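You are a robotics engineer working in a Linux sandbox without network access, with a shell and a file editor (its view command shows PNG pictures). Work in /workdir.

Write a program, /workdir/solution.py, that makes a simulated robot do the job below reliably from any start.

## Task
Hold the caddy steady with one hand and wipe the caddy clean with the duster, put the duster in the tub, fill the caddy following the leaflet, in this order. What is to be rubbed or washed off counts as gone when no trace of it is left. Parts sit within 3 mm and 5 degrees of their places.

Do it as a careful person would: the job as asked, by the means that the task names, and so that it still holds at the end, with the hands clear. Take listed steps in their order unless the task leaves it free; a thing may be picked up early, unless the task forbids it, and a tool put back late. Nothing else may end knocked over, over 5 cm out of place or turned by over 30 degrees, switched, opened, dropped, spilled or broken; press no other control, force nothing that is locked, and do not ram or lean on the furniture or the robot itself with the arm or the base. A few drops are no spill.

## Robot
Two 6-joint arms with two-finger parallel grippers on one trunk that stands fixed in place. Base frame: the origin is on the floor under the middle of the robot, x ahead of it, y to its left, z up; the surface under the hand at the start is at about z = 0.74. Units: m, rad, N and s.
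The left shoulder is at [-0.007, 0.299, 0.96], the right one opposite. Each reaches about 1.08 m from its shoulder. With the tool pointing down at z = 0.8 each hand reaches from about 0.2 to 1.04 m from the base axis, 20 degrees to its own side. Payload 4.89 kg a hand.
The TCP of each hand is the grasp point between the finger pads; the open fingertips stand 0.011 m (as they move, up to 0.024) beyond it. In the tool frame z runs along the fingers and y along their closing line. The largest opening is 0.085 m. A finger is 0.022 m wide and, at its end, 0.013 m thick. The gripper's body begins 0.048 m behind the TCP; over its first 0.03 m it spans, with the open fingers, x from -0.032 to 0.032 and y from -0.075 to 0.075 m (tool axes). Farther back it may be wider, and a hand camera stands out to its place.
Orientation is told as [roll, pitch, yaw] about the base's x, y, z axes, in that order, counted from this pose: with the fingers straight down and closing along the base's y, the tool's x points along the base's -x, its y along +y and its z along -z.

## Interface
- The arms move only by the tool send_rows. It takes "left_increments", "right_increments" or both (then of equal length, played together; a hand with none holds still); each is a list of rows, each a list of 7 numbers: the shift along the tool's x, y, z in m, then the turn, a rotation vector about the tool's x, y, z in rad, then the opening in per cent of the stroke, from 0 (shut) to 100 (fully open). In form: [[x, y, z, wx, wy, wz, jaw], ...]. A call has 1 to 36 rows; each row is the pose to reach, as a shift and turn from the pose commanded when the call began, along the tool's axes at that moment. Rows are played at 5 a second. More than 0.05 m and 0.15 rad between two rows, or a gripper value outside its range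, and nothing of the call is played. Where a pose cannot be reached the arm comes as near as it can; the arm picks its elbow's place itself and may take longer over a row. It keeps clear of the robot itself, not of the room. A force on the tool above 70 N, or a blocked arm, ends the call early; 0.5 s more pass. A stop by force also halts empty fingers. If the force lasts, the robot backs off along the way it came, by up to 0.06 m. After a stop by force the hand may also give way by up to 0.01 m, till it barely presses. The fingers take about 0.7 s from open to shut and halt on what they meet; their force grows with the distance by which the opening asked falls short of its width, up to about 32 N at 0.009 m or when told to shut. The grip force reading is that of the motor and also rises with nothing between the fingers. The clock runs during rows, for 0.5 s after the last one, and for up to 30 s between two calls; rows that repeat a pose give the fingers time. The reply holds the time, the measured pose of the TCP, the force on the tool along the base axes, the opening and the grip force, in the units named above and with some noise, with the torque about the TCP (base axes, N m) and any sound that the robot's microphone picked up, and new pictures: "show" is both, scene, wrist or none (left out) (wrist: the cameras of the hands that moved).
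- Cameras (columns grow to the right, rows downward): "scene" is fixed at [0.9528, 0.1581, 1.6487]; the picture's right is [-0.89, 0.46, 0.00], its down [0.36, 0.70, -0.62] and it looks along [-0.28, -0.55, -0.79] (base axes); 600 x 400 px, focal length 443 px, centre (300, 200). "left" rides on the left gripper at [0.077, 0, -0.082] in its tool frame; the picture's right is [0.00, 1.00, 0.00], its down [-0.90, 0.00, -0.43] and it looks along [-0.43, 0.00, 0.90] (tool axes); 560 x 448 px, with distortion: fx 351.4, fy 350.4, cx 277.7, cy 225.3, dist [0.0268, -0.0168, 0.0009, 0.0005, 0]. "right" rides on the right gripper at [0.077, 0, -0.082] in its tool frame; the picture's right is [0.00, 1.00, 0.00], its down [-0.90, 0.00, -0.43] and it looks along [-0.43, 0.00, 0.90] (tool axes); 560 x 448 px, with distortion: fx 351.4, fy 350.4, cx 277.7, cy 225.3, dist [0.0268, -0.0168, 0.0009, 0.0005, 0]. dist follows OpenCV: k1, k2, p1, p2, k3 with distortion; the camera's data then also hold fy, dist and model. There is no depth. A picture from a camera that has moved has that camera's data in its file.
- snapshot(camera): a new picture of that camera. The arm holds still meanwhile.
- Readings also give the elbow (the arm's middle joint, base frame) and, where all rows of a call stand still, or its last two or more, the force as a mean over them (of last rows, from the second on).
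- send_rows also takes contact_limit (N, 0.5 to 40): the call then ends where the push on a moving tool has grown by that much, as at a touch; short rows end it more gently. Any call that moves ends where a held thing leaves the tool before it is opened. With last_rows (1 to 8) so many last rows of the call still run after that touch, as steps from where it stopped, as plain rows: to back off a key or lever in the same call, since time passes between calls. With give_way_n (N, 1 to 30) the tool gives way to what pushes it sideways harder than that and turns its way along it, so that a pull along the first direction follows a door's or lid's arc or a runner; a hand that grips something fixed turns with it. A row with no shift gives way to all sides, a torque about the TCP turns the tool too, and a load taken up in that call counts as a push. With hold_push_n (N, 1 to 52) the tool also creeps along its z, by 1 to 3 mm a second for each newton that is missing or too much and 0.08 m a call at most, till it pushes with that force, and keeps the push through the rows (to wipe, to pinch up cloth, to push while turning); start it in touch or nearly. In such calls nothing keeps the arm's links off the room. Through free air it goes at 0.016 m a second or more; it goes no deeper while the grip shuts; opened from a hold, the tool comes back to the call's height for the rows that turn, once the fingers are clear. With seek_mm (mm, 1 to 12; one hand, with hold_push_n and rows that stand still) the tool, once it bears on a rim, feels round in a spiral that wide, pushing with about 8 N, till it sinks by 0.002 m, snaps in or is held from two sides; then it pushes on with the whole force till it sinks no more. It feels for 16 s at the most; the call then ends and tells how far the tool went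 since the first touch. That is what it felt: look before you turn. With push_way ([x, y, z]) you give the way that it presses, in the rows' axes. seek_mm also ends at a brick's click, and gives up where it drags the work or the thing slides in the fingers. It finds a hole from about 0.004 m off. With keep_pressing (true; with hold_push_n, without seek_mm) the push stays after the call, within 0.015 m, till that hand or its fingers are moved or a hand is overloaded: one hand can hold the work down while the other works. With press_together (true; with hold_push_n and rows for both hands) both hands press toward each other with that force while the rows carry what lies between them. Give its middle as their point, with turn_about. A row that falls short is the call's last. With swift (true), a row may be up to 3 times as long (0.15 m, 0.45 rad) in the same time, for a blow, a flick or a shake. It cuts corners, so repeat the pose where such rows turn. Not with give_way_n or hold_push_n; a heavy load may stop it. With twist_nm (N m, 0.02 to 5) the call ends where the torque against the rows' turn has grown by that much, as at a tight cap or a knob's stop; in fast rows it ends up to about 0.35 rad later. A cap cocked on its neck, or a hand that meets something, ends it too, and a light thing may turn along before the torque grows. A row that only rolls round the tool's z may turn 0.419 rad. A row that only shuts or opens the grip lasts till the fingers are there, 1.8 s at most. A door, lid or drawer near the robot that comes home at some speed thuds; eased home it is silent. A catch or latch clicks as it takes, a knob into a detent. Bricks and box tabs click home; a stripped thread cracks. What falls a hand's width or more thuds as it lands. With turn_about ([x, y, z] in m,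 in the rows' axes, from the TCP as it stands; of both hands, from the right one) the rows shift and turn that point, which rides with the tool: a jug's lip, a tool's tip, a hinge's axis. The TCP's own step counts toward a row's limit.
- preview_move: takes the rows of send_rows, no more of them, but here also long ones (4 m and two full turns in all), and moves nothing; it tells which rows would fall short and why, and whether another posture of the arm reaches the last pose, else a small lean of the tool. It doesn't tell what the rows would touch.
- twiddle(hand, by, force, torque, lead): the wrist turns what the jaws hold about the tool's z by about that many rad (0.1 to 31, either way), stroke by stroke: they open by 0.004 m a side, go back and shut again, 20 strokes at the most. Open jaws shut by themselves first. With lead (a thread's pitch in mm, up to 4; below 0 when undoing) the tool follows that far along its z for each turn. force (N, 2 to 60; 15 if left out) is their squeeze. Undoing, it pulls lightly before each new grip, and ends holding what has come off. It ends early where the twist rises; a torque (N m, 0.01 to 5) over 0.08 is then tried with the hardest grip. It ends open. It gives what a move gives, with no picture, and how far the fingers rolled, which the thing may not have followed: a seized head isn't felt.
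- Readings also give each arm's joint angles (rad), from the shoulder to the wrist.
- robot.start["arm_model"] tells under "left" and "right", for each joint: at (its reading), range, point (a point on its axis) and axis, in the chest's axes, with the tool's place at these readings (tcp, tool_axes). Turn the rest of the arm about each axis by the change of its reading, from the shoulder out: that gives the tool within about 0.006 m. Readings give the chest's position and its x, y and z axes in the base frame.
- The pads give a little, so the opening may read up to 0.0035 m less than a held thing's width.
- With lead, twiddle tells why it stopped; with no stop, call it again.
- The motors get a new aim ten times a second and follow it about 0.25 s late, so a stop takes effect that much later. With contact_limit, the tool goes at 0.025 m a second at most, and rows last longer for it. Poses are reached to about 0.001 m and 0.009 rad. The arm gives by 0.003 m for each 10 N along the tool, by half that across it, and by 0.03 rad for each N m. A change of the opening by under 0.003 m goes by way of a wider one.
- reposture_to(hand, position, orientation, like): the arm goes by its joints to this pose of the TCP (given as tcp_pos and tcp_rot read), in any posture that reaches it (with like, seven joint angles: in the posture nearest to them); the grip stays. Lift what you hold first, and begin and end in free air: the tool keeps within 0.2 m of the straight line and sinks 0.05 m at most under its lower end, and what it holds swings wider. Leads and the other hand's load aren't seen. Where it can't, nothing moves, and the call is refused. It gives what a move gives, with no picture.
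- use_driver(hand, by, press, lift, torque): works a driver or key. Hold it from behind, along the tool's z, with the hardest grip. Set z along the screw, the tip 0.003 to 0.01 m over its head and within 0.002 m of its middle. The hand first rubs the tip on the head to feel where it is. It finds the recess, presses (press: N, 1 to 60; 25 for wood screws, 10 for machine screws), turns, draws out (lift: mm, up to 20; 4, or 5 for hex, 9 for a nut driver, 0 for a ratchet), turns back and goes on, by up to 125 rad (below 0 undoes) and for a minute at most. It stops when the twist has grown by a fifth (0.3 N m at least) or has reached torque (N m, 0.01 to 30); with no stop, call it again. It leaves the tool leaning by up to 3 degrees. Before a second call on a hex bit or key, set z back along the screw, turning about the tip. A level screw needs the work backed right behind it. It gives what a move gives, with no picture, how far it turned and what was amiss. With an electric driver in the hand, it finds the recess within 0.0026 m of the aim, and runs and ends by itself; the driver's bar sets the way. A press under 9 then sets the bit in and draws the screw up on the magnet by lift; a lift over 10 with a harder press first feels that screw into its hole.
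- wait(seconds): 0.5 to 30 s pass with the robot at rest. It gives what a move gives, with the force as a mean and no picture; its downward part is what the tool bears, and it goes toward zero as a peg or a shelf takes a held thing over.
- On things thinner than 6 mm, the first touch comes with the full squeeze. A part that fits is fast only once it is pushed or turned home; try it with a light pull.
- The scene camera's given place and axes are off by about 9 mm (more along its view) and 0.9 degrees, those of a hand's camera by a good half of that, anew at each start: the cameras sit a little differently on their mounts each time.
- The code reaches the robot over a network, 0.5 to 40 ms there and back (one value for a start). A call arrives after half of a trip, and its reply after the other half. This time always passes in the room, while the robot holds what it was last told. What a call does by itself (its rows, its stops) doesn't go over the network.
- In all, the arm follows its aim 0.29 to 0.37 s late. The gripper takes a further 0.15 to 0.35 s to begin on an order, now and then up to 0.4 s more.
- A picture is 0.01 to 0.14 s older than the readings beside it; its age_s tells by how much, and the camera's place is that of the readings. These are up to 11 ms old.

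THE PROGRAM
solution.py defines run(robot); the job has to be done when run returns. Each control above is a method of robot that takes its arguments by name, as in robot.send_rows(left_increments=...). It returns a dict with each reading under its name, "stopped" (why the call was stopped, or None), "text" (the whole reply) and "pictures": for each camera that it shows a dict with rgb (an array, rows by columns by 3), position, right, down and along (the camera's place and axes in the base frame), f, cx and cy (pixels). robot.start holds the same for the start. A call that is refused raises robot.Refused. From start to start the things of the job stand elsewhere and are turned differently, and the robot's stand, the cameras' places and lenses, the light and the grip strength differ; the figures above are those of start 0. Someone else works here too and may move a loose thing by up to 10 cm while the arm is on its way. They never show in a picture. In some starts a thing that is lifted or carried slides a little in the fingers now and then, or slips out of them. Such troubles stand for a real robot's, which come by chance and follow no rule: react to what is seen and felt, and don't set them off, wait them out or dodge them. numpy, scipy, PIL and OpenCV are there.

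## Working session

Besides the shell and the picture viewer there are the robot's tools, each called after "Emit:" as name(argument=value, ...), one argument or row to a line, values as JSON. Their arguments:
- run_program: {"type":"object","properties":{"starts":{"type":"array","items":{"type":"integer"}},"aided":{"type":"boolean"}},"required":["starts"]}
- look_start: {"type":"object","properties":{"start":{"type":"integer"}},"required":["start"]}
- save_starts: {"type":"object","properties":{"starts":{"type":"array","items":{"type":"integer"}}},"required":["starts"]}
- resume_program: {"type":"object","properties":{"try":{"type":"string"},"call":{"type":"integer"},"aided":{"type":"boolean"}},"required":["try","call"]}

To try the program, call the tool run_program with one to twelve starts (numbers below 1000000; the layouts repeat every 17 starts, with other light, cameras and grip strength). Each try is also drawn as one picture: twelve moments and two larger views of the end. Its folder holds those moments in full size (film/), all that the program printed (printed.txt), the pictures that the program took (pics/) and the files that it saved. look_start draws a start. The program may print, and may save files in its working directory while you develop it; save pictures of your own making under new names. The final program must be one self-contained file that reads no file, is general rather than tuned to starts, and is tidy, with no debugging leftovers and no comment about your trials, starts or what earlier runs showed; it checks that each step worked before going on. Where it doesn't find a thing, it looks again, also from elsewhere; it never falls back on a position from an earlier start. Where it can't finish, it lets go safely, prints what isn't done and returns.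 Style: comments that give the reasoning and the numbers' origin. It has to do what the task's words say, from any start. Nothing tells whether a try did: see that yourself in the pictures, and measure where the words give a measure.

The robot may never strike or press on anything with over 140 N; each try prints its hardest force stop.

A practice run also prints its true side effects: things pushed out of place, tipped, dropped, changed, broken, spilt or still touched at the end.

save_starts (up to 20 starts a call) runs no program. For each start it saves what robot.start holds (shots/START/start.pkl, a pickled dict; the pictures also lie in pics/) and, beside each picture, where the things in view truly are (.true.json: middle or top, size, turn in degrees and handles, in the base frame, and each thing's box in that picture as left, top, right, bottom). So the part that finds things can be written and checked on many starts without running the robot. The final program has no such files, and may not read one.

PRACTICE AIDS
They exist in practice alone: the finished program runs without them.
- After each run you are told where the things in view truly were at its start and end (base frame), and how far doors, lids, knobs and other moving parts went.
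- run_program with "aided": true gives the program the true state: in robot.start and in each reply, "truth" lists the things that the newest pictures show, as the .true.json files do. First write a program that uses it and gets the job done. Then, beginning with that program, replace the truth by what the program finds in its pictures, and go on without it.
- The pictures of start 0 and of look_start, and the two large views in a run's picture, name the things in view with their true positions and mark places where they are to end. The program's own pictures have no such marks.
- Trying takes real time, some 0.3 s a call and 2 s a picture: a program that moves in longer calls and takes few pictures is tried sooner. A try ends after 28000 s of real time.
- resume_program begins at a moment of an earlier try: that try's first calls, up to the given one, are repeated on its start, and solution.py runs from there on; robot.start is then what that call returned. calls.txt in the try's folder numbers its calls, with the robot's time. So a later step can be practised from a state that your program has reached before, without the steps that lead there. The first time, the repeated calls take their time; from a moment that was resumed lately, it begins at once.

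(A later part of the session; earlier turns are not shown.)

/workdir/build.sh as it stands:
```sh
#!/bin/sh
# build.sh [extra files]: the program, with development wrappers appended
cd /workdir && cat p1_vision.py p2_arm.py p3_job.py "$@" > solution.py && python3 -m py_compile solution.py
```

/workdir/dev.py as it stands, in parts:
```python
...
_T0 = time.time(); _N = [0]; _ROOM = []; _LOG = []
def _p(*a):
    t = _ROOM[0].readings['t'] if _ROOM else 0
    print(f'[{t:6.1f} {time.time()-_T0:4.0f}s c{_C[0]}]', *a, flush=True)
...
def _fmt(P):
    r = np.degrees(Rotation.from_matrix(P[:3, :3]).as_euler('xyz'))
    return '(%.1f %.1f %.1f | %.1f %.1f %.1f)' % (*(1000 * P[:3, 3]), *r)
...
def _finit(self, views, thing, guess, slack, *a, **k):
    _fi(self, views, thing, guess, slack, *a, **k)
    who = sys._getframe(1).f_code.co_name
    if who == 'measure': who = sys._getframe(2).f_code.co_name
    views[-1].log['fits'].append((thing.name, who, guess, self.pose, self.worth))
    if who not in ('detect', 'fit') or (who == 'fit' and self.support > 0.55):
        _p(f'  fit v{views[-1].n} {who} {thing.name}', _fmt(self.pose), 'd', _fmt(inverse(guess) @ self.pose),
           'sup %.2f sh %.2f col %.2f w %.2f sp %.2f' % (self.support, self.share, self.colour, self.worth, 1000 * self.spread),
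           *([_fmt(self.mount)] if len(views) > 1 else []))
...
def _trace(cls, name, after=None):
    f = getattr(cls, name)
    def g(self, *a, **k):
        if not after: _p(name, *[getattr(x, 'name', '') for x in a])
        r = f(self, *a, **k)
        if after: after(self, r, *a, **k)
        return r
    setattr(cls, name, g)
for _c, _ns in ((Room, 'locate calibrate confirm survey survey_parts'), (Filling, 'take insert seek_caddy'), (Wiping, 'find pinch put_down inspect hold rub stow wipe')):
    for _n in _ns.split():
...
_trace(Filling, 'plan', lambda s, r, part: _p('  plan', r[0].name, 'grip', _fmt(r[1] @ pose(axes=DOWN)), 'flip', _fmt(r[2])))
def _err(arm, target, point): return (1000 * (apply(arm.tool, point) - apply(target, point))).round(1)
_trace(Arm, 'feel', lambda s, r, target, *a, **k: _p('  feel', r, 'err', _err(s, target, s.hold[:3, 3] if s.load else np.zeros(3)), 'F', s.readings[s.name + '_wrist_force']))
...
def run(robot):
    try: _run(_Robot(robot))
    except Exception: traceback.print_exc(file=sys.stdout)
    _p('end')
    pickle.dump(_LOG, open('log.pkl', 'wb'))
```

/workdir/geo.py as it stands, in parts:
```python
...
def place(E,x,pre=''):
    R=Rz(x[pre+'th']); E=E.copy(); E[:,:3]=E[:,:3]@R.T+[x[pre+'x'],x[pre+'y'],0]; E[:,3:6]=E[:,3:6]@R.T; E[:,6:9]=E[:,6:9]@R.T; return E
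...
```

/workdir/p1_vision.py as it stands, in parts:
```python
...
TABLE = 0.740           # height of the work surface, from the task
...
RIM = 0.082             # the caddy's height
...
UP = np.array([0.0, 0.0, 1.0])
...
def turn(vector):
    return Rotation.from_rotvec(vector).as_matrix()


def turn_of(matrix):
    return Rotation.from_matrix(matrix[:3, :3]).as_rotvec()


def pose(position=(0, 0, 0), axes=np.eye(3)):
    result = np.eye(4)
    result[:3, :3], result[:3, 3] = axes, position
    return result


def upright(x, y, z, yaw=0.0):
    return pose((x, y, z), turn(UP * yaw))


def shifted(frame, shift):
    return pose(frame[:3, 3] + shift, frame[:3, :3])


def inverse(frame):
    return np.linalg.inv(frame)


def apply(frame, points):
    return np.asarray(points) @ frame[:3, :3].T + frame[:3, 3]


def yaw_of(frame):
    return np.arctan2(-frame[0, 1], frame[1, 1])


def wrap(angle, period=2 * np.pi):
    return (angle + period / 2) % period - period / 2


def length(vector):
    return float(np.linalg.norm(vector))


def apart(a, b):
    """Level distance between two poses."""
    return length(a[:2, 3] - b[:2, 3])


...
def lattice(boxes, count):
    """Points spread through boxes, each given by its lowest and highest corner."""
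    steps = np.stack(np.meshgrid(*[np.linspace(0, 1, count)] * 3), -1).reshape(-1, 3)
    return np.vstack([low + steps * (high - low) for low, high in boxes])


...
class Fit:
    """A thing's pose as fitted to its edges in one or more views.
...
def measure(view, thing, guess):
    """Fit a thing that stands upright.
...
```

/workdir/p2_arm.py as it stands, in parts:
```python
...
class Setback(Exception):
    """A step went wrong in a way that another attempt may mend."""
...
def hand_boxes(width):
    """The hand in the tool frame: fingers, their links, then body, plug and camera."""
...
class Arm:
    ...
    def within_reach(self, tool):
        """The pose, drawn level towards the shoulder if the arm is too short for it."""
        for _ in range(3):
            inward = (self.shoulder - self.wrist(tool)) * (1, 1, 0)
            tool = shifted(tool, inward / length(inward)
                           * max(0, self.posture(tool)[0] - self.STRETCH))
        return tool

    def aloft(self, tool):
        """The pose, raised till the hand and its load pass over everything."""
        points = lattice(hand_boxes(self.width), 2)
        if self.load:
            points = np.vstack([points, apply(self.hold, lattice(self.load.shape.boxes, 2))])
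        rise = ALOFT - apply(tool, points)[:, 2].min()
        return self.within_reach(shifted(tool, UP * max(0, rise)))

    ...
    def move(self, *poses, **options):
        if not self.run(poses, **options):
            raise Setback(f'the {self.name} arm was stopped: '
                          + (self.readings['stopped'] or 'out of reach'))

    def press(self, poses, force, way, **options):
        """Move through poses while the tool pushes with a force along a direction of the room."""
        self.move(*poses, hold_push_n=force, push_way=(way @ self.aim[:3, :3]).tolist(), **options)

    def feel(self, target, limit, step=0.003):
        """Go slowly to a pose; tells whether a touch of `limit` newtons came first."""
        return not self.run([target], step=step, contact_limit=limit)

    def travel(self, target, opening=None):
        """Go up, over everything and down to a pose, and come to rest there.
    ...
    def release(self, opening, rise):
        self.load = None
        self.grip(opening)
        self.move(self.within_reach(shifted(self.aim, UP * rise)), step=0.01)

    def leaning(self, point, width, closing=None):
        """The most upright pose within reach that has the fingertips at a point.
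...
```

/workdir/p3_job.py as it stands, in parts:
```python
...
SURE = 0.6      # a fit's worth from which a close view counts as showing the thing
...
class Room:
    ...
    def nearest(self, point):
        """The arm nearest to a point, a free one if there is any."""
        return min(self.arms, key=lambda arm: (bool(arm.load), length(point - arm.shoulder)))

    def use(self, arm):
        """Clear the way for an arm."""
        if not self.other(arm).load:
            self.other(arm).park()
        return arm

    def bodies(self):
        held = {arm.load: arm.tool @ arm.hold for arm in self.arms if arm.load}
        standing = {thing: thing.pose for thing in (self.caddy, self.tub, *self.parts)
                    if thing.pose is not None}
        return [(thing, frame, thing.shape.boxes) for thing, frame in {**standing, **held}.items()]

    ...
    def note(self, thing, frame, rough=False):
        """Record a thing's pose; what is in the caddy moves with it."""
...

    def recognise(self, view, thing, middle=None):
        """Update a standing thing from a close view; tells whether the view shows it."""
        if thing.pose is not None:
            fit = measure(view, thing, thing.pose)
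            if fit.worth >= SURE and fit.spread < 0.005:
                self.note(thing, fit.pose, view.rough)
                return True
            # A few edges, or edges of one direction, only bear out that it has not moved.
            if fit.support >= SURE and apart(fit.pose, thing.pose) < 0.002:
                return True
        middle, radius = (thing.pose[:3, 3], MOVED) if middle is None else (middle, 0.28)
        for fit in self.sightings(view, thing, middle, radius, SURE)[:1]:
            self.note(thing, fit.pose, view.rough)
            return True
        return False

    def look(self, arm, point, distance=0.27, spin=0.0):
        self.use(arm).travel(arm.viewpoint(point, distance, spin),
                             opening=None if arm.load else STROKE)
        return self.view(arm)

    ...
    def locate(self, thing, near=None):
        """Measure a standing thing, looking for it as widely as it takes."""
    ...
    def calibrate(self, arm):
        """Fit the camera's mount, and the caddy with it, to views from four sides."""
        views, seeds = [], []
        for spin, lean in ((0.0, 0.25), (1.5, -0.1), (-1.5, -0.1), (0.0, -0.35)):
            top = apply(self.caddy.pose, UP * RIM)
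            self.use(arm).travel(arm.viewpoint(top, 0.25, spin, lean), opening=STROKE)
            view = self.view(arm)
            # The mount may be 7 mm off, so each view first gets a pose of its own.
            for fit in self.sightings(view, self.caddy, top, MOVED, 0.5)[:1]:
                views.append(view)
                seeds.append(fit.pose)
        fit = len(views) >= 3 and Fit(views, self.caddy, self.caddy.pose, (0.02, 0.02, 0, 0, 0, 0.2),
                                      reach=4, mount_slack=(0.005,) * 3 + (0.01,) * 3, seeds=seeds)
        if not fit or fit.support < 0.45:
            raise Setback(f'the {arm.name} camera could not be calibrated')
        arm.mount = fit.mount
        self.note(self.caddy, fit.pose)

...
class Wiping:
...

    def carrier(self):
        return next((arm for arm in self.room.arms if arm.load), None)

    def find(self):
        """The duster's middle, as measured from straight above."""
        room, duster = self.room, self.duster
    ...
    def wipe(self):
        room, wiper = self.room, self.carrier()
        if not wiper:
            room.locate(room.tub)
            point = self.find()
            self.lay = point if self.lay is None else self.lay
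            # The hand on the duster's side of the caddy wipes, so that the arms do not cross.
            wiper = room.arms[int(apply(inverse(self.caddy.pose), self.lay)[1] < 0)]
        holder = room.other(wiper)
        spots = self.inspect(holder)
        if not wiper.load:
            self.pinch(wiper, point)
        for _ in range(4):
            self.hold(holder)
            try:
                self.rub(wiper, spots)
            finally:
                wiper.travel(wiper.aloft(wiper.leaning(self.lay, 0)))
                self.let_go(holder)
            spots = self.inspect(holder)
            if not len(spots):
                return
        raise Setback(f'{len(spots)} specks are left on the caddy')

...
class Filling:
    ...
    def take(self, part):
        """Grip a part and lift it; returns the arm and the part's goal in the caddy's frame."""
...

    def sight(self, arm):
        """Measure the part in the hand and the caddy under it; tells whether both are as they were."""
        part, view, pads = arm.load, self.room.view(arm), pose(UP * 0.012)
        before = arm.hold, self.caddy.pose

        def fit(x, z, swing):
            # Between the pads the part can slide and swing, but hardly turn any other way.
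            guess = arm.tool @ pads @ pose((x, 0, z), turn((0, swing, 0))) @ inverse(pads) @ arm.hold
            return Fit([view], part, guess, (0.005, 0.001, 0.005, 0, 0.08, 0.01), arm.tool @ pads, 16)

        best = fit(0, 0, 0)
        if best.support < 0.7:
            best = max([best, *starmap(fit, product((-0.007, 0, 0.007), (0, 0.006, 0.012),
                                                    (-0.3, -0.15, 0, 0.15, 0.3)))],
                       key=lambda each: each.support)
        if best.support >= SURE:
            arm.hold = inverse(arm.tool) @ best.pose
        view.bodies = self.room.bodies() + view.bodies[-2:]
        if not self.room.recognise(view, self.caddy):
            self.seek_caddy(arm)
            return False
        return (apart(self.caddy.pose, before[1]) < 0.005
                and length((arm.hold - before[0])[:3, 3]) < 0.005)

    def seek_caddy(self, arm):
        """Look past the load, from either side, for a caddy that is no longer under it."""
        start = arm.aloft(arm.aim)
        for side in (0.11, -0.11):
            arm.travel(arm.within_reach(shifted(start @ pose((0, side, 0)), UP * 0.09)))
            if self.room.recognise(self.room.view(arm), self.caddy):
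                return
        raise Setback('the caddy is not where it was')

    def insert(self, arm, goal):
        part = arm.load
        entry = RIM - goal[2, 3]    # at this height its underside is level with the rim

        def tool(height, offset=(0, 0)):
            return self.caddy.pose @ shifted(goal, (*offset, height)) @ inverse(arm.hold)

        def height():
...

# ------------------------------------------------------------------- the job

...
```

View /workdir/my/a.png

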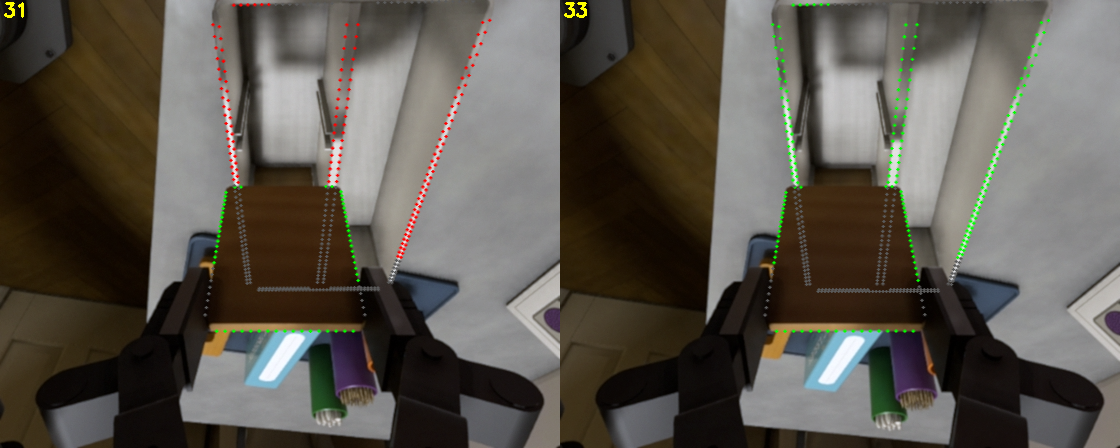

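```bash
cd /workdir; python3 - <<'E'
s=open('p3_job.py').read()
def rep(a,b,cnt=1):
    global s
    assert s.count(a)>=1,a
    s=s.replace(a,b,cnt)
rep('''    def use(self, arm):
''','''    def carrier(self):
        return next((arm for arm in self.arms if arm.load), None)

    def use(self, arm):
''')
rep('''    def carrier(self):
        return next((arm for arm in self.room.arms if arm.load), None)

''','')
s=s.replace('self.carrier()','room.carrier()')
rep('''    def recognise(self, view, thing, middle=None):
        """Update a standing thing from a close view; tells whether the view shows it."""
        if thing.pose is not None:
            fit = measure(view, thing, thing.pose)
''','''    def caddy_stayed(self, view):
        """Refine the caddy's pose from a view that may show only some of it, in any light."""
        fit = Fit([view], self.caddy, self.caddy.pose, (0.002, 0.002, 0, 0, 0, 0.02),
                  reach=6, any_ground=True)
        stayed = fit.support >= 0.65 and apart(fit.pose, self.caddy.pose) < 0.004
        if stayed:
            self.note(self.caddy, fit.pose)
        return stayed

    def recognise(self, view, thing, middle=None):
        """Update a standing thing from a close view; tells whether the view shows it."""
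        if thing is self.caddy and not view.rough and self.caddy_stayed(view):
            return True
        if thing.pose is not None:
            fit = measure(view, thing, thing.pose)
''')
a=s.index('    def sight(self, arm):'); b=s.index('# ------------------------------------------------------------------- the job')
s=s[:a]+'''    def sight(self, arm):
        """Measure the part in the hand; tells whether the caddy shows under it as expected."""
        part, view, pads = arm.load, self.room.view(arm), pose(UP * 0.012)

        def fit(x, z, swing):
            # Between the pads the part can slide and swing, but hardly turn any other way.
            slide = pads @ pose((x, 0, z), turn((0, swing, 0))) @ inverse(pads)
            return Fit([view], part, arm.tool @ slide @ arm.hold,
                       (0.005, 0.001, 0.005, 0, 0.08, 0.01), arm.tool @ pads, any_ground=True)

        best = fit(0, 0, 0)
        if best.support < 0.75:
            slides = product((-0.007, 0, 0.007), (0, 0.006, 0.012), np.arange(-3, 4) * 0.12)
            best = max([best, *starmap(fit, slides)], key=lambda each: each.support)
        if best.support < SURE:
            raise Setback(f'the {part.name} does not show in the hand')
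        arm.hold = inverse(arm.tool) @ best.pose
        view.bodies = self.room.bodies() + view.bodies[-2:]
        return self.room.caddy_stayed(view)

    def seek_caddy(self, arm):
        """Look past the load, from either side, for a caddy that does not show under it."""
        start = arm.aloft(arm.aim)
        for side in (0.11, -0.11):
            arm.travel(arm.within_reach(shifted(start @ pose((0, side, 0)), UP * 0.07)))
            if self.room.recognise(self.room.view(arm), self.caddy):
                return
        raise Setback('the caddy is not where it was')

    def insert(self, arm, goal):
        part = arm.load
        entry = RIM - goal[2, 3]    # at this height its underside is level with the rim

        def tool(height, offset=(0, 0)):
            return self.caddy.pose @ shifted(goal, (*offset, height)) @ inverse(arm.hold)

        def height():
            return (inverse(self.caddy.pose) @ arm.tool @ arm.hold)[2, 3] - goal[2, 3]

        arm.travel(arm.aloft(tool(entry)))
        if not self.sight(arm):
            self.seek_caddy(arm)
        arm.travel(arm.aloft(tool(entry)))
        if arm.feel(tool(entry + 0.012), 4, 0.005):
            raise Setback(f'something is in the way of the {part.name}')
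        arm.move(arm.aim, arm.aim)
        self.sight(arm)
        # The fingers are outside the walls, so they must stay over the rim.
        tips = apply(tool(0), lattice(hand_boxes(arm.width)[:2], 2))[:, 2].min()
        lowest = max(0.0, TABLE + RIM + 0.001 - tips)
        first = max(entry - 0.009, lowest)
        # A divider has 1 mm of play to either side; if a part lands on the rim, try beside it.
        for offset in 0.001 * np.array([(0, 0), (1, 0), (-1, 0), (0, 1), (0, -1), (2, 0), (-2, 0)]):
            arm.move(*[tool(entry + 0.003, offset)] * 2, step=0.005)
            if not arm.feel(tool(first, offset), 3, 0.002) or height() < entry - 0.0045:
                break
        else:
            raise Setback(f'the {part.name} does not go in')
        if first > lowest:
            arm.feel(tool(lowest), 8, 0.004)
        part.inside, part.pose = True, self.caddy.pose @ goal
        arm.release(part.width + 0.007, 0.03)

    def put_back(self, arm):
        """Set the held part down where it was taken."""
        part = arm.load
        tool = part.pose @ inverse(arm.hold)
        arm.travel(arm.aloft(tool))
        arm.feel(tool, 5, 0.005)
        arm.release(part.width + self.SPARE, 0.03)

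    def examine(self, part):
        """Measure a part in the caddy; tells whether it is within 2 mm and 3 degrees of its place."""
        room, top = self.room, apply(part.pose, UP * part.shape.height)
        view = room.look(room.nearest(top), top, 0.2)
        if not room.recognise(view, self.caddy):
            room.locate(self.caddy)
            raise Setback('the caddy was moved')
        # The slots hold a divider and hide its ends, so it can only stand too high.
        slack = (0, 0, 0.004, 0, 0, 0) if part in room.dividers else (0.004, 0.004, 0, 0, 0, 0.03)
        fit = Fit([view], part, part.pose, slack, any_ground=True)
        error = inverse(self.caddy.pose @ part.goal) @ fit.pose
        print('   check', part.name, (1000 * (inverse(self.caddy.pose) @ fit.pose - part.goal)[:3, 3]).round(1),
              np.degrees(turn_of(error)).round(1), round(fit.support, 2), round(fit.share, 2), round(fit.colour, 2), round(1000 * fit.spread, 2))
        if fit.support < SURE:
            return True
        part.pose = fit.pose
        return length(error[:3, 3]) < 0.002 and (
            part.shape.is_round or abs(wrap(yaw_of(error), np.pi)) < 0.05)

    def nudge(self, part):
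        """Press the shut fingertips on a part's top and draw it into its place."""
        goal = self.caddy.pose @ part.goal
        top = apply(part.pose, UP * part.shape.height)
        arm = self.room.use(self.room.nearest(top))
        tool = arm.leaning(top, 0, yaw_of(goal))
        arm.travel(shifted(tool, UP * 0.02), 0)
        arm.feel(shifted(tool, -UP * 0.006), 3)
        arm.press([arm.aim] * 4, 4, -UP)
        arm.press([shifted(arm.aim, (goal - part.pose)[:3, 3] * (1, 1, 0))] * 4, 4, -UP, step=0.001)
        arm.move(shifted(arm.aim, UP * 0.03), step=0.01)
        part.pose = goal

    def fill(self, part):
        room = self.room
        if room.carrier():
            self.put_back(room.carrier())
            room.locate(self.caddy)
        if not part.inside:
            room.locate(part)
            if part.shape.is_round:     # the pots stand in a row, and keep their turn to it
                part.pose = upright(*part.pose[:3, 3], self.row)
            if part is room.dividers[0]:
                self.row = yaw_of(part.pose)
            self.insert(*self.take(part))
        for _ in range(3):
            if self.examine(part):
                return
            if part.shape.is_round:
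                self.insert(*self.take(part))
            else:
                self.nudge(part)
        raise Setback(f'the {part.name} does not sit in its place')


'''+s[b:]
open('p3_job.py','w').write(s)
s=open('dev.py').read()
rep("if who not in ('detect', 'fit') or (who == 'fit' and self.support > 0.55):","first = who == 'fit' and sum(f[1] == 'fit' for f in views[-1].log['fits']) == 1\n    if who not in ('detect', 'fit') or first:")
rep("(Filling, 'take insert seek_caddy')","(Filling, 'take insert seek_caddy nudge put_back')")
rep("    _p('end')\n","    _p('end')\n    print('\\n' * 40)\n")
s=s.replace("def _err(arm","_trace(Filling, 'sight', lambda s, r, arm: _p('  hold', _fmt(arm.hold), r))\ndef _err(arm")
open('dev.py','w').write(s)
E
./build.sh dev.py && echo ok
```

```text
ok
```

Emit:
run_program(
  starts=[1,16],
  aided=true,
)

```text
start 1: the program ran to its end; ended at 71 s after 24 calls; force stops 0; side effects: none; picture: runs/012_start1/film.png
truly, at the start (base frame, m): caddy middle [0.752, 0.224, 0.781], turned -88.0 degrees; duster middle [0.724, 0.524, 0.747]; duster tub top [0.923, 0.45, 0.744], turned -89.0 degrees; pocket divider middle [0.963, 0.008, 0.783], turned -90.0 degrees; pocket divider middle [0.963, -0.078, 0.783], turned -90.0 degrees; tissue pack middle [0.776, -0.035, 0.778], turned -89.0 degrees; slotted lid middle [0.685, -0.036, 0.76], turned -89.0 degrees; sugar pot middle [0.888, -0.124, 0.797], turned -90.0 degrees; stirrer pot middle [0.886, 0.052, 0.797], turned -90.0 degrees; toothpick pot middle [0.887, -0.036, 0.797], turned -90.0 degrees; tissue tray middle [0.729, -0.036, 0.746], turned -89.0 degrees
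truly, at the end (base frame, m): caddy middle [0.752, 0.224, 0.781], turned -88.0 degrees; duster middle [0.724, 0.524, 0.747]; duster tub top [0.923, 0.45, 0.744], turned -89.0 degrees; pocket divider middle [0.963, 0.008, 0.783], turned -90.0 degrees; pocket divider middle [0.963, -0.078, 0.783], turned -90.0 degrees; tissue pack middle [0.776, -0.035, 0.778], turned -89.0 degrees; slotted lid middle [0.685, -0.036, 0.76], turned -89.0 degrees; sugar pot middle [0.888, -0.124, 0.797], turned -90.0 degrees; stirrer pot middle [0.886, 0.052, 0.797], turned -90.0 degrees; toothpick pot middle [0.887, -0.036, 0.797], turned -90.0 degrees; tissue tray middle [0.729, -0.036, 0.746], turned -89.0 degrees; pot tray middle [0.915, -0.035, 0.75], turned -90.0 degrees; tub middle [0.923, 0.45, 0.767], turned -89.0 degrees
sp 0.50
[  16.0   27s c4]   sight v2 caddy (752.2 221.5 734.5 | -0.8 0.3 1.9) 0.76 (752.3 221.5 734.5 | -0.8 0.3 1.9) 0.75 (752.3 221.5 734.5 | -0.8 0.3 1.9) 0.75
[  16.0   27s c4] calibrate left
[  19.8   33s c6]   sight v3 caddy (755.0 220.9 735.5 | -0.4 -0.1 1.7) 0.87 (755.0 220.9 735.5 | -0.4 -0.1 1.7) 0.87 (750.9 223.7 738.9 | -1.0 0.9 1.2) 0.72
[  25.6   40s c8]   sight v4 caddy (755.0 226.3 734.6 | 0.2 -0.2 1.9) 0.78 (755.0 226.3 734.7 | 0.2 -0.2 1.9) 0.78
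[  33.9   50s c11]   sight v5 caddy (747.8 221.5 734.0 | 0.9 0.9 1.5) 0.84 (748.8 223.2 735.2 | -0.2 0.2 1.8) 0.75 (749.8 224.9 736.6 | -1.2 -0.4 2.1) 0.71
[  39.5   58s c13]   sight v6 caddy (752.1 221.5 734.3 | -0.3 -0.1 1.9) 0.94 (752.1 221.5 734.3 | -0.3 -0.1 1.9) 0.94 (752.1 221.5 734.3 | -0.3 -0.1 1.9) 0.94
[  39.5   58s c13]   fit v6 calibrate caddy (752.4 224.6 740.0 | 0.0 0.0 2.2) d (0.2 3.0 0.0 | 0.0 0.0 0.3) sup 0.77 sh 0.94 col 1.00 w 0.77 sp 0.05 (0.1 1.4 -5.7 | 0.2 0.5 -0.2)
[  39.5   58s c13] calibrate right
[  52.0   72s c17]   sight v7 caddy (759.7 231.6 734.2 | 0.2 -0.1 1.9) 0.91 (759.8 231.7 734.1 | 0.2 -0.1 1.9) 0.90 (759.8 231.7 734.1 | 0.2 -0.1 1.9) 0.90
[  57.2   80s c19]   sight v8 caddy (748.3 231.4 732.8 | -0.1 -0.0 1.9) 0.93 (748.2 231.4 732.8 | -0.1 -0.0 1.9) 0.93 (748.2 231.4 732.8 | -0.0 -0.0 1.9) 0.93
[  65.5   90s c22]   sight v9 caddy (759.9 219.7 732.3 | -0.1 -0.1 1.8) 0.93 (759.9 219.7 732.2 | -0.1 -0.1 1.8) 0.93 (759.9 219.7 732.3 | -0.1 -0.1 1.8) 0.93
[  70.8   97s c24]   sight v10 caddy (759.0 231.0 732.7 | 0.2 -0.0 1.9) 0.95 (759.0 231.0 732.7 | 0.2 -0.0 1.9) 0.95 (758.9 230.9 732.7 | 0.2 -0.0 1.9) 0.95
[  70.8   97s c24]   fit v10 calibrate caddy (752.4 224.3 740.0 | 0.0 0.0 2.1) d (0.0 -0.3 0.0 | 0.0 0.0 -0.1) sup 0.90 sh 1.00 col 1.00 w 0.90 sp 0.04 (-0.8 -3.1 -10.9 | 0.2 0.1 -0.2)
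[  70.8   97s c24] wipe
Traceback (most recent call last):
  File "solution.py", line 1434, in run
    try: _run(_Robot(robot))
         ~~~~^^^^^^^^^^^^^^^
  File "solution.py", line 1357, in run
    while steps and attempt(steps[0][1]):
                    ~~~~~~~^^^^^^^^^^^^^
  File "solution.py", line 1343, in attempt
    step()
    ~~~~^^
  File "solution.py", line 1418, in g
    r = f(self, *a, **k)
  File "solution.py", line 1085, in wipe
    room, wiper = self.room, room.carrier()
                             ^^^^
UnboundLocalError: cannot access local variable 'room' where it is not associated with a value
[  70.8   97s c24] end

start 16: the program ran to its end; ended at 74 s after 24 calls; force stops 0; side effects: none; picture: runs/012_start16/film.png
truly, at the start (base frame, m): caddy middle [0.687, -0.334, 0.781], turned -144.0 degrees; duster middle [0.883, -0.141, 0.747]; duster tub top [0.978, -0.329, 0.744], turned -134.0 degrees; pocket divider middle [0.691, -0.679, 0.783], turned -134.0 degrees; pocket divider middle [0.631, -0.741, 0.783], turned -134.0 degrees; tissue pack middle [0.527, -0.579, 0.778], turned -132.0 degrees; slotted lid middle [0.46, -0.518, 0.76], turned -132.0 degrees; sugar pot middle [0.545, -0.72, 0.797], turned -134.0 degrees; stirrer pot middle [0.668, -0.594, 0.797], turned -134.0 degrees; toothpick pot middle [0.606, -0.657, 0.797], turned -134.0 degrees
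truly, at the end (base frame, m): caddy middle [0.687, -0.334, 0.781], turned -144.0 degrees; duster middle [0.883, -0.141, 0.747]; duster tub top [0.978, -0.329, 0.744], turned -134.0 degrees; pocket divider middle [0.691, -0.679, 0.783], turned -134.0 degrees; pocket divider middle [0.631, -0.741, 0.783], turned -134.0 degrees; tissue pack middle [0.527, -0.579, 0.778], turned -132.0 degrees; slotted lid middle [0.46, -0.518, 0.76], turned -132.0 degrees; sugar pot middle [0.545, -0.72, 0.797], turned -134.0 degrees; stirrer pot middle [0.668, -0.594, 0.797], turned -134.0 degrees; toothpick pot middle [0.606, -0.657, 0.797], turned -134.0 degrees; tissue tray middle [0.492, -0.548, 0.746], turned -132.0 degrees; tub middle [0.978, -0.329, 0.767], turned -134.0 degrees; pot tray middle [0.626, -0.676, 0.75], turned -134.0 degrees
 0.3 0.1 -54.4) 0.84
[  19.3   30s c4] calibrate right
[  23.1   35s c6]   sight v3 caddy (688.7 -328.8 736.5 | 0.4 0.2 -54.3) 0.85 (688.7 -328.8 736.5 | 0.4 0.2 -54.3) 0.85 (683.0 -330.0 739.3 | 1.9 1.1 -53.5) 0.66
[  28.7   42s c8]   sight v4 caddy (681.1 -333.4 736.7 | -0.3 0.3 -54.4) 0.89 (681.1 -333.4 736.7 | -0.3 0.3 -54.4) 0.89 (681.1 -333.4 736.7 | -0.3 0.3 -54.3) 0.89
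[  37.1   52s c11]   sight v5 caddy (691.8 -334.5 735.9 | 0.0 0.0 -54.3) 0.89 (691.8 -334.6 735.9 | 0.0 0.0 -54.4) 0.89 (691.8 -334.5 735.9 | 0.0 0.0 -54.3) 0.89
[  42.6   60s c13]   sight v6 caddy (686.3 -329.1 736.2 | 0.3 0.1 -54.4) 0.88 (686.3 -329.1 736.2 | 0.3 0.1 -54.4) 0.88 (686.4 -329.1 736.2 | 0.3 0.1 -54.4) 0.88
[  42.6   60s c13]   fit v6 calibrate caddy (687.0 -334.5 740.0 | 0.0 0.0 -54.3) d (4.4 -3.7 0.0 | 0.0 0.0 0.1) sup 0.86 sh 0.98 col 1.00 w 0.86 sp 0.05 (-4.0 1.5 -3.9 | 0.2 -0.2 -0.2)
[  42.6   60s c13] calibrate left
[  54.9   73s c17]   sight v7 caddy (683.2 -330.8 747.7 | 0.1 0.1 -54.3) 0.91 (685.9 -343.8 737.6 | 0.9 -1.9 -53.4) 0.67 (685.3 -341.0 739.7 | 0.7 -1.4 -53.6) 0.66 (718.1 -379.8 747.4 | -0.3 0.5 -54.5) 0.51
[  60.0   81s c19]   sight v8 caddy (683.4 -333.9 748.0 | -0.2 0.1 -54.4) 0.91 (688.7 -332.8 744.8 | -2.1 -0.8 -55.0) 0.74 (694.2 -332.4 739.0 | -0.5 -0.1 -54.5) 0.56
[  68.5   91s c22]   sight v9 caddy (686.7 -330.5 748.3 | 0.0 -0.0 -54.2) 0.89 (686.7 -330.5 748.3 | 0.1 -0.0 -54.2) 0.89
[  73.8   97s c24]   sight v10 caddy (683.8 -331.1 747.7 | 0.0 0.1 -54.3) 0.93 (683.8 -331.1 747.7 | -0.0 0.1 -54.3) 0.93 (686.7 -345.1 736.1 | 1.1 -2.3 -53.1) 0.61 (719.0 -380.4 747.4 | -0.2 0.4 -54.5) 0.53
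[  73.8   98s c24]   fit v10 calibrate caddy (686.6 -333.9 740.0 | 0.0 0.0 -54.9) d (-0.7 0.0 0.0 | 0.0 0.0 -0.6) sup 0.89 sh 0.99 col 1.00 w 0.89 sp 0.05 (1.4 -2.0 8.5 | -0.1 -0.2 0.5)
[  73.8   98s c24] wipe
Traceback (most recent call last):
  File "solution.py", line 1434, in run
    try: _run(_Robot(robot))
         ~~~~^^^^^^^^^^^^^^^
  File "solution.py", line 1357, in run
    while steps and attempt(steps[0][1]):
                    ~~~~~~~^^^^^^^^^^^^^
  File "solution.py", line 1343, in attempt
    step()
    ~~~~^^
  File "solution.py", line 1418, in g
    r = f(self, *a, **k)
  File "solution.py", line 1085, in wipe
    room, wiper = self.room, room.carrier()
                             ^^^^
UnboundLocalError: cannot access local variable 'room' where it is not associated with a value
[  73.8   98s c24] end
```

```bash
cd /workdir; python3 - <<'E'
s=open('p3_job.py').read()
def rep(a,b,cnt=1):
    global s
    assert s.count(a)>=1,a
    s=s.replace(a,b,cnt)
rep("room, wiper = self.room, room.carrier()","room, wiper = self.room, self.room.carrier()")
rep("room, arm = self.room, room.carrier()","room, arm = self.room, self.room.carrier()")
rep('''        for spin, lean in ((0.0, 0.25), (1.5, -0.1), (-1.5, -0.1), (0.0, -0.35)):
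            top = apply(self.caddy.pose, UP * RIM)
''','''        # Aiming beside the middle tells a roll of the camera from a turn of the caddy.
        for spin, lean, y in ((0, 0.25, 0.045), (1.5, -0.1, 0), (-1.5, -0.1, 0), (0, -0.35, -0.045)):
            top = apply(self.caddy.pose, (0, y, RIM))
''')
open('p3_job.py','w').write(s)
s=open('dev.py').read()
rep("def _p(*a):","_F = open('log.txt', 'w'); _print = print\ndef print(*a, **k):\n    _print(*a, file=_F, flush=True)\n    if str(a[0]).startswith(('Setback', 'Not done')): _print(*a)\ndef _p(*a):")
rep("    print('\\n' * 40)\n","")
rep("except Exception: traceback.print_exc(file=sys.stdout)","except Exception: traceback.print_exc(file=_F); _print(traceback.format_exc()[-400:])")
open('dev.py','w').write(s)
E
./build.sh dev.py && python3 -m pyflakes solution.py 2>&1 | head
```

```text
python3.13: No module named pyflakes
```

Emit:
run_program(
  starts=[1,16],
  aided=true,
)

```text
start 1: the program ran to its end; ended at 419 s after 187 calls; force stops 0; side effects: none; picture: runs/013_start1/film.png
truly, at the start (base frame, m): caddy middle [0.752, 0.224, 0.781], turned -88.0 degrees; duster middle [0.724, 0.524, 0.747]; duster tub top [0.923, 0.45, 0.744], turned -89.0 degrees; pocket divider middle [0.963, 0.008, 0.783], turned -90.0 degrees; pocket divider middle [0.963, -0.078, 0.783], turned -90.0 degrees; tissue pack middle [0.776, -0.035, 0.778], turned -89.0 degrees; slotted lid middle [0.685, -0.036, 0.76], turned -89.0 degrees; sugar pot middle [0.888, -0.124, 0.797], turned -90.0 degrees; stirrer pot middle [0.886, 0.052, 0.797], turned -90.0 degrees; toothpick pot middle [0.887, -0.036, 0.797], turned -90.0 degrees; tissue tray middle [0.729, -0.036, 0.746], turned -89.0 degrees
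truly, at the end (base frame, m): caddy middle [0.752, 0.224, 0.781], turned -88.0 degrees; duster middle [0.724, 0.524, 0.747]; duster tub top [0.923, 0.45, 0.744], turned -89.0 degrees; pocket divider middle [0.963, 0.008, 0.783], turned -90.0 degrees; pocket divider middle [0.963, -0.078, 0.783], turned -90.0 degrees; tissue pack middle [0.776, -0.035, 0.778], turned -89.0 degrees; slotted lid middle [0.685, -0.036, 0.76], turned -89.0 degrees; sugar pot middle [0.888, -0.124, 0.797], turned -90.0 degrees; stirrer pot middle [0.886, 0.052, 0.797], turned -90.0 degrees; toothpick pot middle [0.887, -0.036, 0.797], turned -90.0 degrees
Setback: the tub was not found
Setback: the tub was not found
Setback: the tub was not found
Setback: the right arm was stopped: out of reach
Not done: wipe the caddy, put the duster in the tub, find the parts, put in the divider, put in the divider, put in the tissue pack, put in the lid, put in the purple pot, put in the orange pot, put in the green pot

start 16: the program ran to its end; ended at 531 s after 261 calls; force stops 0; side effects: none; picture: runs/013_start16/film.png
truly, at the start (base frame, m): caddy middle [0.687, -0.334, 0.781], turned -144.0 degrees; duster middle [0.883, -0.141, 0.747]; duster tub top [0.978, -0.329, 0.744], turned -134.0 degrees; pocket divider middle [0.691, -0.679, 0.783], turned -134.0 degrees; pocket divider middle [0.631, -0.741, 0.783], turned -134.0 degrees; tissue pack middle [0.527, -0.579, 0.778], turned -132.0 degrees; slotted lid middle [0.46, -0.518, 0.76], turned -132.0 degrees; sugar pot middle [0.545, -0.72, 0.797], turned -134.0 degrees; stirrer pot middle [0.668, -0.594, 0.797], turned -134.0 degrees; toothpick pot middle [0.606, -0.657, 0.797], turned -134.0 degrees
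truly, at the end (base frame, m): caddy middle [0.686, -0.336, 0.781], turned -144.0 degrees; duster middle [0.986, -0.336, 0.764]; duster tub top [0.978, -0.329, 0.744], turned -134.0 degrees; pocket divider middle [0.698, -0.289, 0.782], turned -54.0 degrees; pocket divider middle [0.638, -0.333, 0.782], turned -54.0 degrees; tissue pack middle [0.705, -0.363, 0.777], turned -144.0 degrees; slotted lid middle [0.705, -0.361, 0.823], turned -144.0 degrees; sugar pot middle [0.727, -0.268, 0.796], turned -148.0 degrees; stirrer pot middle [0.668, -0.311, 0.796], turned -145.0 degrees; toothpick pot middle [0.609, -0.354, 0.796], turned -145.0 degrees; tissue tray middle [0.492, -0.548, 0.746], turned -132.0 degrees; pot tray middle [0.626, -0.676, 0.75], turned -134.0 degrees
```

View /workdir/runs/013_start16/film.png

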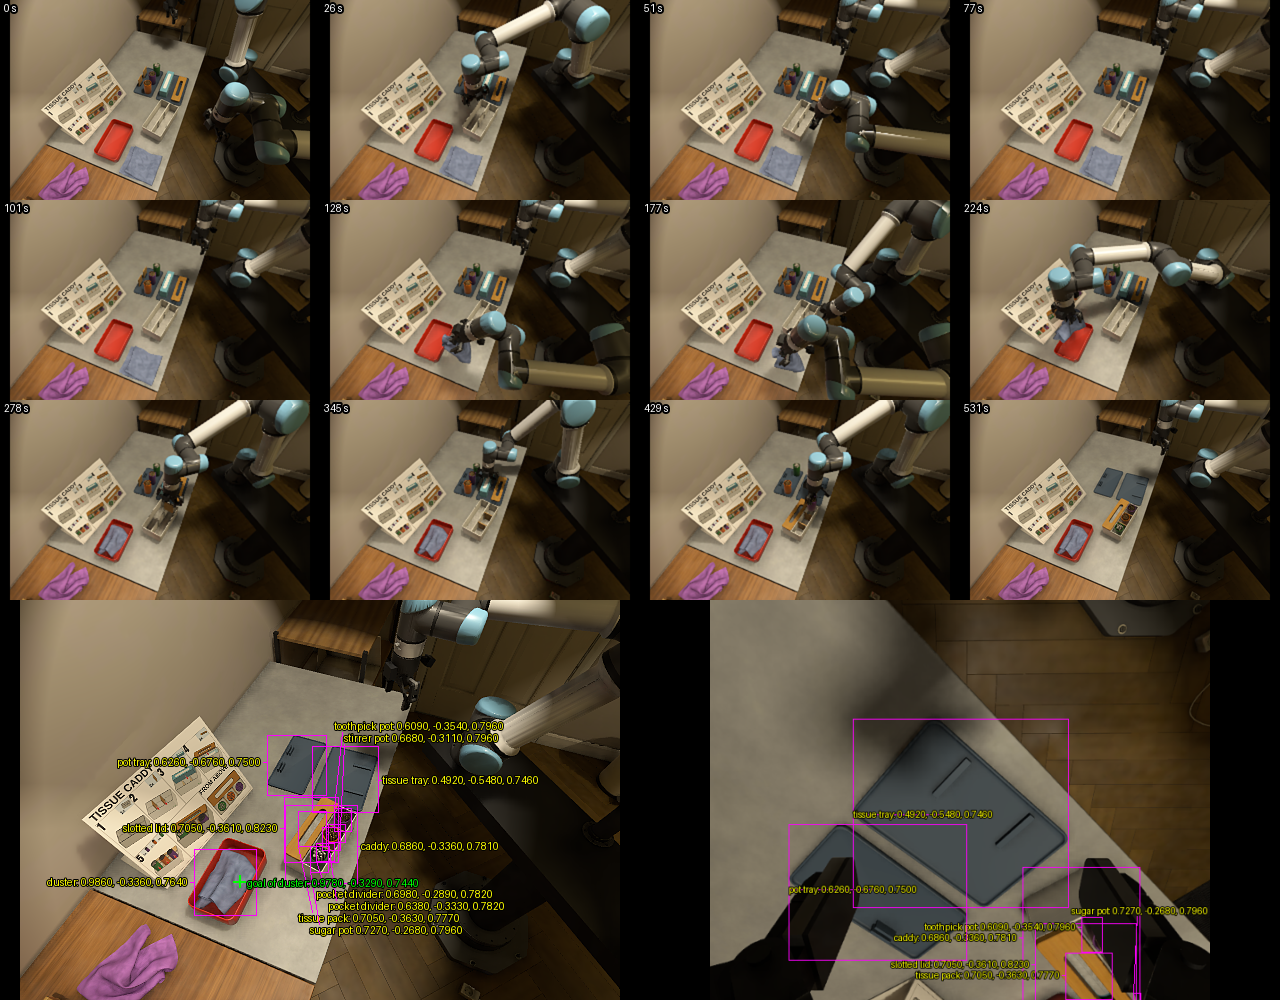

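```bash
cd /workdir; grep -v -E "sight v|fit v|truth|  hold" runs/013_start16/log.txt | cut -c1-260 | sed -n 6,75p;  grep check runs/013_start16/log.txt; echo; grep -E "tub" runs/013_start1/log.txt | head -12 | cut -c1-220
```

```text
[  70.9   95s c24] wipe
[  70.9   95s c24] locate tub
[  70.9   95s c24] confirm tub 
[  85.9  112s c30] confirm tub 
[  88.2  116s c32] find
[  91.0  121s c35] inspect right
   specks [[17, 44, 698], [-19, 62, 656], [55, 28, 580], [-11, 56, 524], [-39, 28, 518], [-26, 48, 489], [13, 51, 481], [-19, 36, 474], [-38, 36, 439], [35, 52, 425], [2, 52, 418], [-2, 38, 418], [52, 62, 398], [39, 61, 375], [-51, 63, 323], [49, 62, 316], [-5
[  95.2  126s c37] pinch left 
[ 116.0  157s c48]   reply send_rows stopped in row 15 (left hand): the force on the tool changed by as much as was asked; the commanded pose now lies on the row's line, as far along as the tool got {'stopped in row 15 (left hand)': "the force on the tool chan
[ 119.5  157s c48]   feel True err [ 0.9 -0.2 15.7] F [-0.8, 0.6, 2.7]
[ 121.0  164s c49]   press (24.5 242.2 7.8 | -0.0 -36.8 16.9) w 0.0606 F [-1.6, -0.1, 5.0] [0.4, -0.3, 0.3]
[ 125.3  190s c50]   press (24.8 241.7 13.3 | -0.2 -37.1 17.1) w 0.01 F [-0.1, -0.3, 4.5] [0.4, 0.0, 0.3]
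[ 128.2  209s c51] hold right
[ 136.3  270s c55]   feel False err [1.  0.8 0.5] F [-0.8, -0.2, -0.6]
[ 137.8  283s c56]   grip 0 0.0049 27.6
[ 137.8  283s c56] rub left 
[ 145.4  327s c59]   press (-86.0 75.2 62.1 | -0.1 -45.5 0.0) w 0.0096 F [-0.5, 1.4, -0.1] [0.2, 0.0, 0.9]
[ 148.3  345s c60]   press (-79.4 -71.5 63.4 | 0.3 -45.9 0.1) w 0.0096 F [-0.6, 1.2, 0.2] [0.6, -1.1, 0.0]
[ 151.4  367s c61]   press (-76.0 75.0 46.0 | 0.2 -45.9 -0.2) w 0.0096 F [-3.0, 2.0, -0.4] [1.7, -2.1, -0.6]
[ 154.5  388s c62]   press (-76.1 -72.5 27.1 | -0.3 -46.0 -0.0) w 0.0096 F [-0.6, 1.8, -1.0] [2.4, -2.5, -0.6]
[ 157.4  409s c63]   press (-76.2 73.9 28.3 | 0.2 -45.6 -0.3) w 0.0096 F [-2.3, 1.2, -0.1] [1.4, -2.1, -0.1]
[ 160.5  430s c64]   press (-75.3 -71.2 45.5 | -0.4 -45.7 0.5) w 0.0096 F [-1.1, 3.4, -0.7] [2.7, -2.7, -0.8]
[ 163.6  450s c65]   press (-75.0 73.2 63.4 | -0.1 -46.0 -0.0) w 0.0096 F [-2.8, 1.9, -0.1] [3.0, -2.7, -0.1]
[ 170.3  485s c68]   grip 0.03 0.0298 0.1
[ 172.0  493s c69] inspect right
   specks [[104, 19, 23], [28, 69, 19], [-87, 29, 15], [-12, 30, 15], [56, 25, 15], [73, 32, 14], [-102, 32, 14], [-9, 20, 14], [-33, 42, 14], [-38, 30, 14], [-96, 30, 14], [-27, 34, 14], [-104, 26, 14], [53, 62, 13], [61, 14, 13], [-3, 48, 13], [-104, 58, 13]
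[ 178.1  524s c72] stow
[ 178.1  524s c72] put_down left 
[ 185.8  571s c75]   feel False err [-0.7 -0.7  2.2] F [0.0, -0.6, 0.6]
[ 187.3  579s c76]   grip 0.05 0.0498 0.0
[ 189.4  589s c77] locate tub
[ 189.4  589s c77] confirm tub 
[ 200.2  600s c81] find
[ 205.3  608s c85] pinch right 
[ 209.1  626s c89]   reply send_rows stopped in row 14 (right hand): the force on the tool changed by as much as was asked; the commanded pose now lies on the row's line, as far along as the tool got {'stopped in row 14 (right hand)': "the force on the tool ch
[ 212.4  626s c89]   feel True err [ 0.3  0.7 18. ] F [-0.3, -0.4, 2.3]
[ 213.9  637s c90]   press (-64.5 278.0 8.9 | -0.1 0.0 74.1) w 0.0606 F [0.7, 0.3, -0.3] [-1.0, -1.0, 3.3]
[ 217.7  670s c91]   press (-63.9 277.8 14.4 | -0.4 0.0 74.2) w 0.0158 F [0.0, 0.2, -0.5] [1.5, -0.7, 5.1]
[ 223.7  716s c94] put_down right 
[ 231.6  775s c97]   feel False err [-0.1 -0.1 -1.2] F [0.1, 0.1, -0.2]
[ 233.3  784s c98]   grip 0.05 0.05 0.0
   stowed 64.89 0.0
[ 238.6  790s c101] survey_parts
[ 238.6  790s c101] locate tissue pack
[ 238.6  790s c101] confirm tissue pack 
[ 245.4  800s c105] locate green pot 
[ 253.3  810s c109] confirm green pot 
[ 259.8  820s c113] locate divider
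[ 259.8  820s c113] confirm divider 
[ 263.5  823s c115] take divider
[ 263.5  824s c115]   plan right grip (0.0 0.0 79.7 | 0.0 0.0 0.0) flip (0.0 0.0 0.0 | 0.0 0.0 0.0)
[ 270.2  831s c119]   feel False err [ 0.4  0.5 -0.7] F [-0.4, 0.0, 0.0]
[ 272.4  833s c120]   grip 0 0.0563 29.7
[ 273.7  834s c121] insert right 
[ 282.3  846s c125]   feel False err [ 0.7 -0.3  0.8] F [-0.8, 0.2, -0.3]
[ 286.9  853s c129]   feel False err [ 0.3 -0.2  0.3] F [0.6, -0.2, 0.7]
[ 290.6  858s c130]   feel False err [0.4 0.  0.3] F [0.5, 0.9, -0.5]
[ 292.1  860s c131]   grip 0.0635 0.0636 0.1
   check divider [ 0. -0.  0.] [ 0.  0. -0.] 0.5 0.65 1.0 0.64
[ 296.3  865s c134] locate divider
[ 296.3  865s c134] confirm divider 
[ 300.1  869s c136] take divider
[ 300.1  870s c136]   plan right grip (0.0 0.0 79.7 | 0.0 0.0 0.0) flip (0.0 0.0 0.0 | 0.0 0.0 0.0)
[ 306.9  878s c140]   feel False err [ 0.3 -0.4 -0.6] F [0.0, 0.2, 0.2]
[ 308.9  880s c141]   grip 0 0.0565 29.9
[ 310.2  882s c142] insert right 
[ 318.8  895s c146]   feel False err [-0.6  0.5  0.1] F [0.1, 0.1, -0.6]
[ 323.6  903s c150]   feel False err [ 0.8 -0.5  0. ] F [-0.7, 1.1, -0.1]
[ 326.9  908s c151]   feel False err [-0.  -0.8  0.1] F [0.1, 0.2, -0.3]
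[ 328.2  910s c152]   grip 0.0635 0.0635 0.0
   check divider [ 0. -0.  0.] [ 0.  0. -0.] 0.5 0.65 1.0 0.64
   check divider [ 0.   0.  -0.5] [0. 0. 0.] 0.5 0.65 1.0 0.63
   check tissue pack [ 1.1 -0.3 -0. ] [ 0.  0. -0.] 0.92 1.0 0.96 0.12
   check lid [-0.2  0.3 -0. ] [ 0.   0.  -0.4] 0.88 0.99 1.0 0.11
   check purple pot [-0.1  0.9 -0. ] [0. 0. 0.] 0.86 1.0 0.95 0.1
   check orange pot [-0.2 -0.3 -0. ] [0. 0. 0.] 0.87 1.0 0.97 0.11
   check green pot [-0.4 -1.3 -0. ] [ 0.  0. -0.] 0.93 1.0 1.0 0.11

[   0.0    6s c1]   sight v1 tub (921.4 470.4 734.0 | 0.2 0.2 0.7) 0.96 (921.8 471.2 733.4 | 0.3 0.2 0.6) 0.96
[  71.3   95s c24] locate tub
[  71.3   95s c24] confirm tub 
[  82.9  107s c28]   fit v11 recognise tub (925.9 458.0 740.0 | 0.0 0.0 0.7) d (4.4 -12.4 0.0 | 0.0 0.0 0.0) sup 0.00 sh 1.00 col 0.76 w 0.00 sp 1.37
[  82.9  107s c28]   sight v11 tub
[  85.1  111s c30]   sight v12 tub (925.3 451.4 740.0 | 0.0 0.0 0.7) 0.48
[  85.1  111s c30] confirm tub 
[  87.4  114s c32]   fit v13 recognise tub (925.9 452.1 740.0 | 0.0 0.0 0.8) d (0.5 0.7 0.0 | 0.0 0.0 0.1) sup 0.31 sh 0.99 col 1.00 w 0.31 sp 0.20
[  87.4  115s c32]   sight v13 tub
[  91.6  120s c34]   sight v14 tub (940.2 454.5 740.0 | 0.0 0.0 0.6) 0.50
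[  91.6  120s c34] confirm tub 
[  95.7  125s c36]   fit v15 recognise tub (939.1 452.4 740.0 | 0.0 0.0 1.5) d (-1.1 -2.0 0.0 | 0.0 0.0 0.9) sup 0.00 sh 0.99 col 0.72 w 0.00 sp 0.25
```

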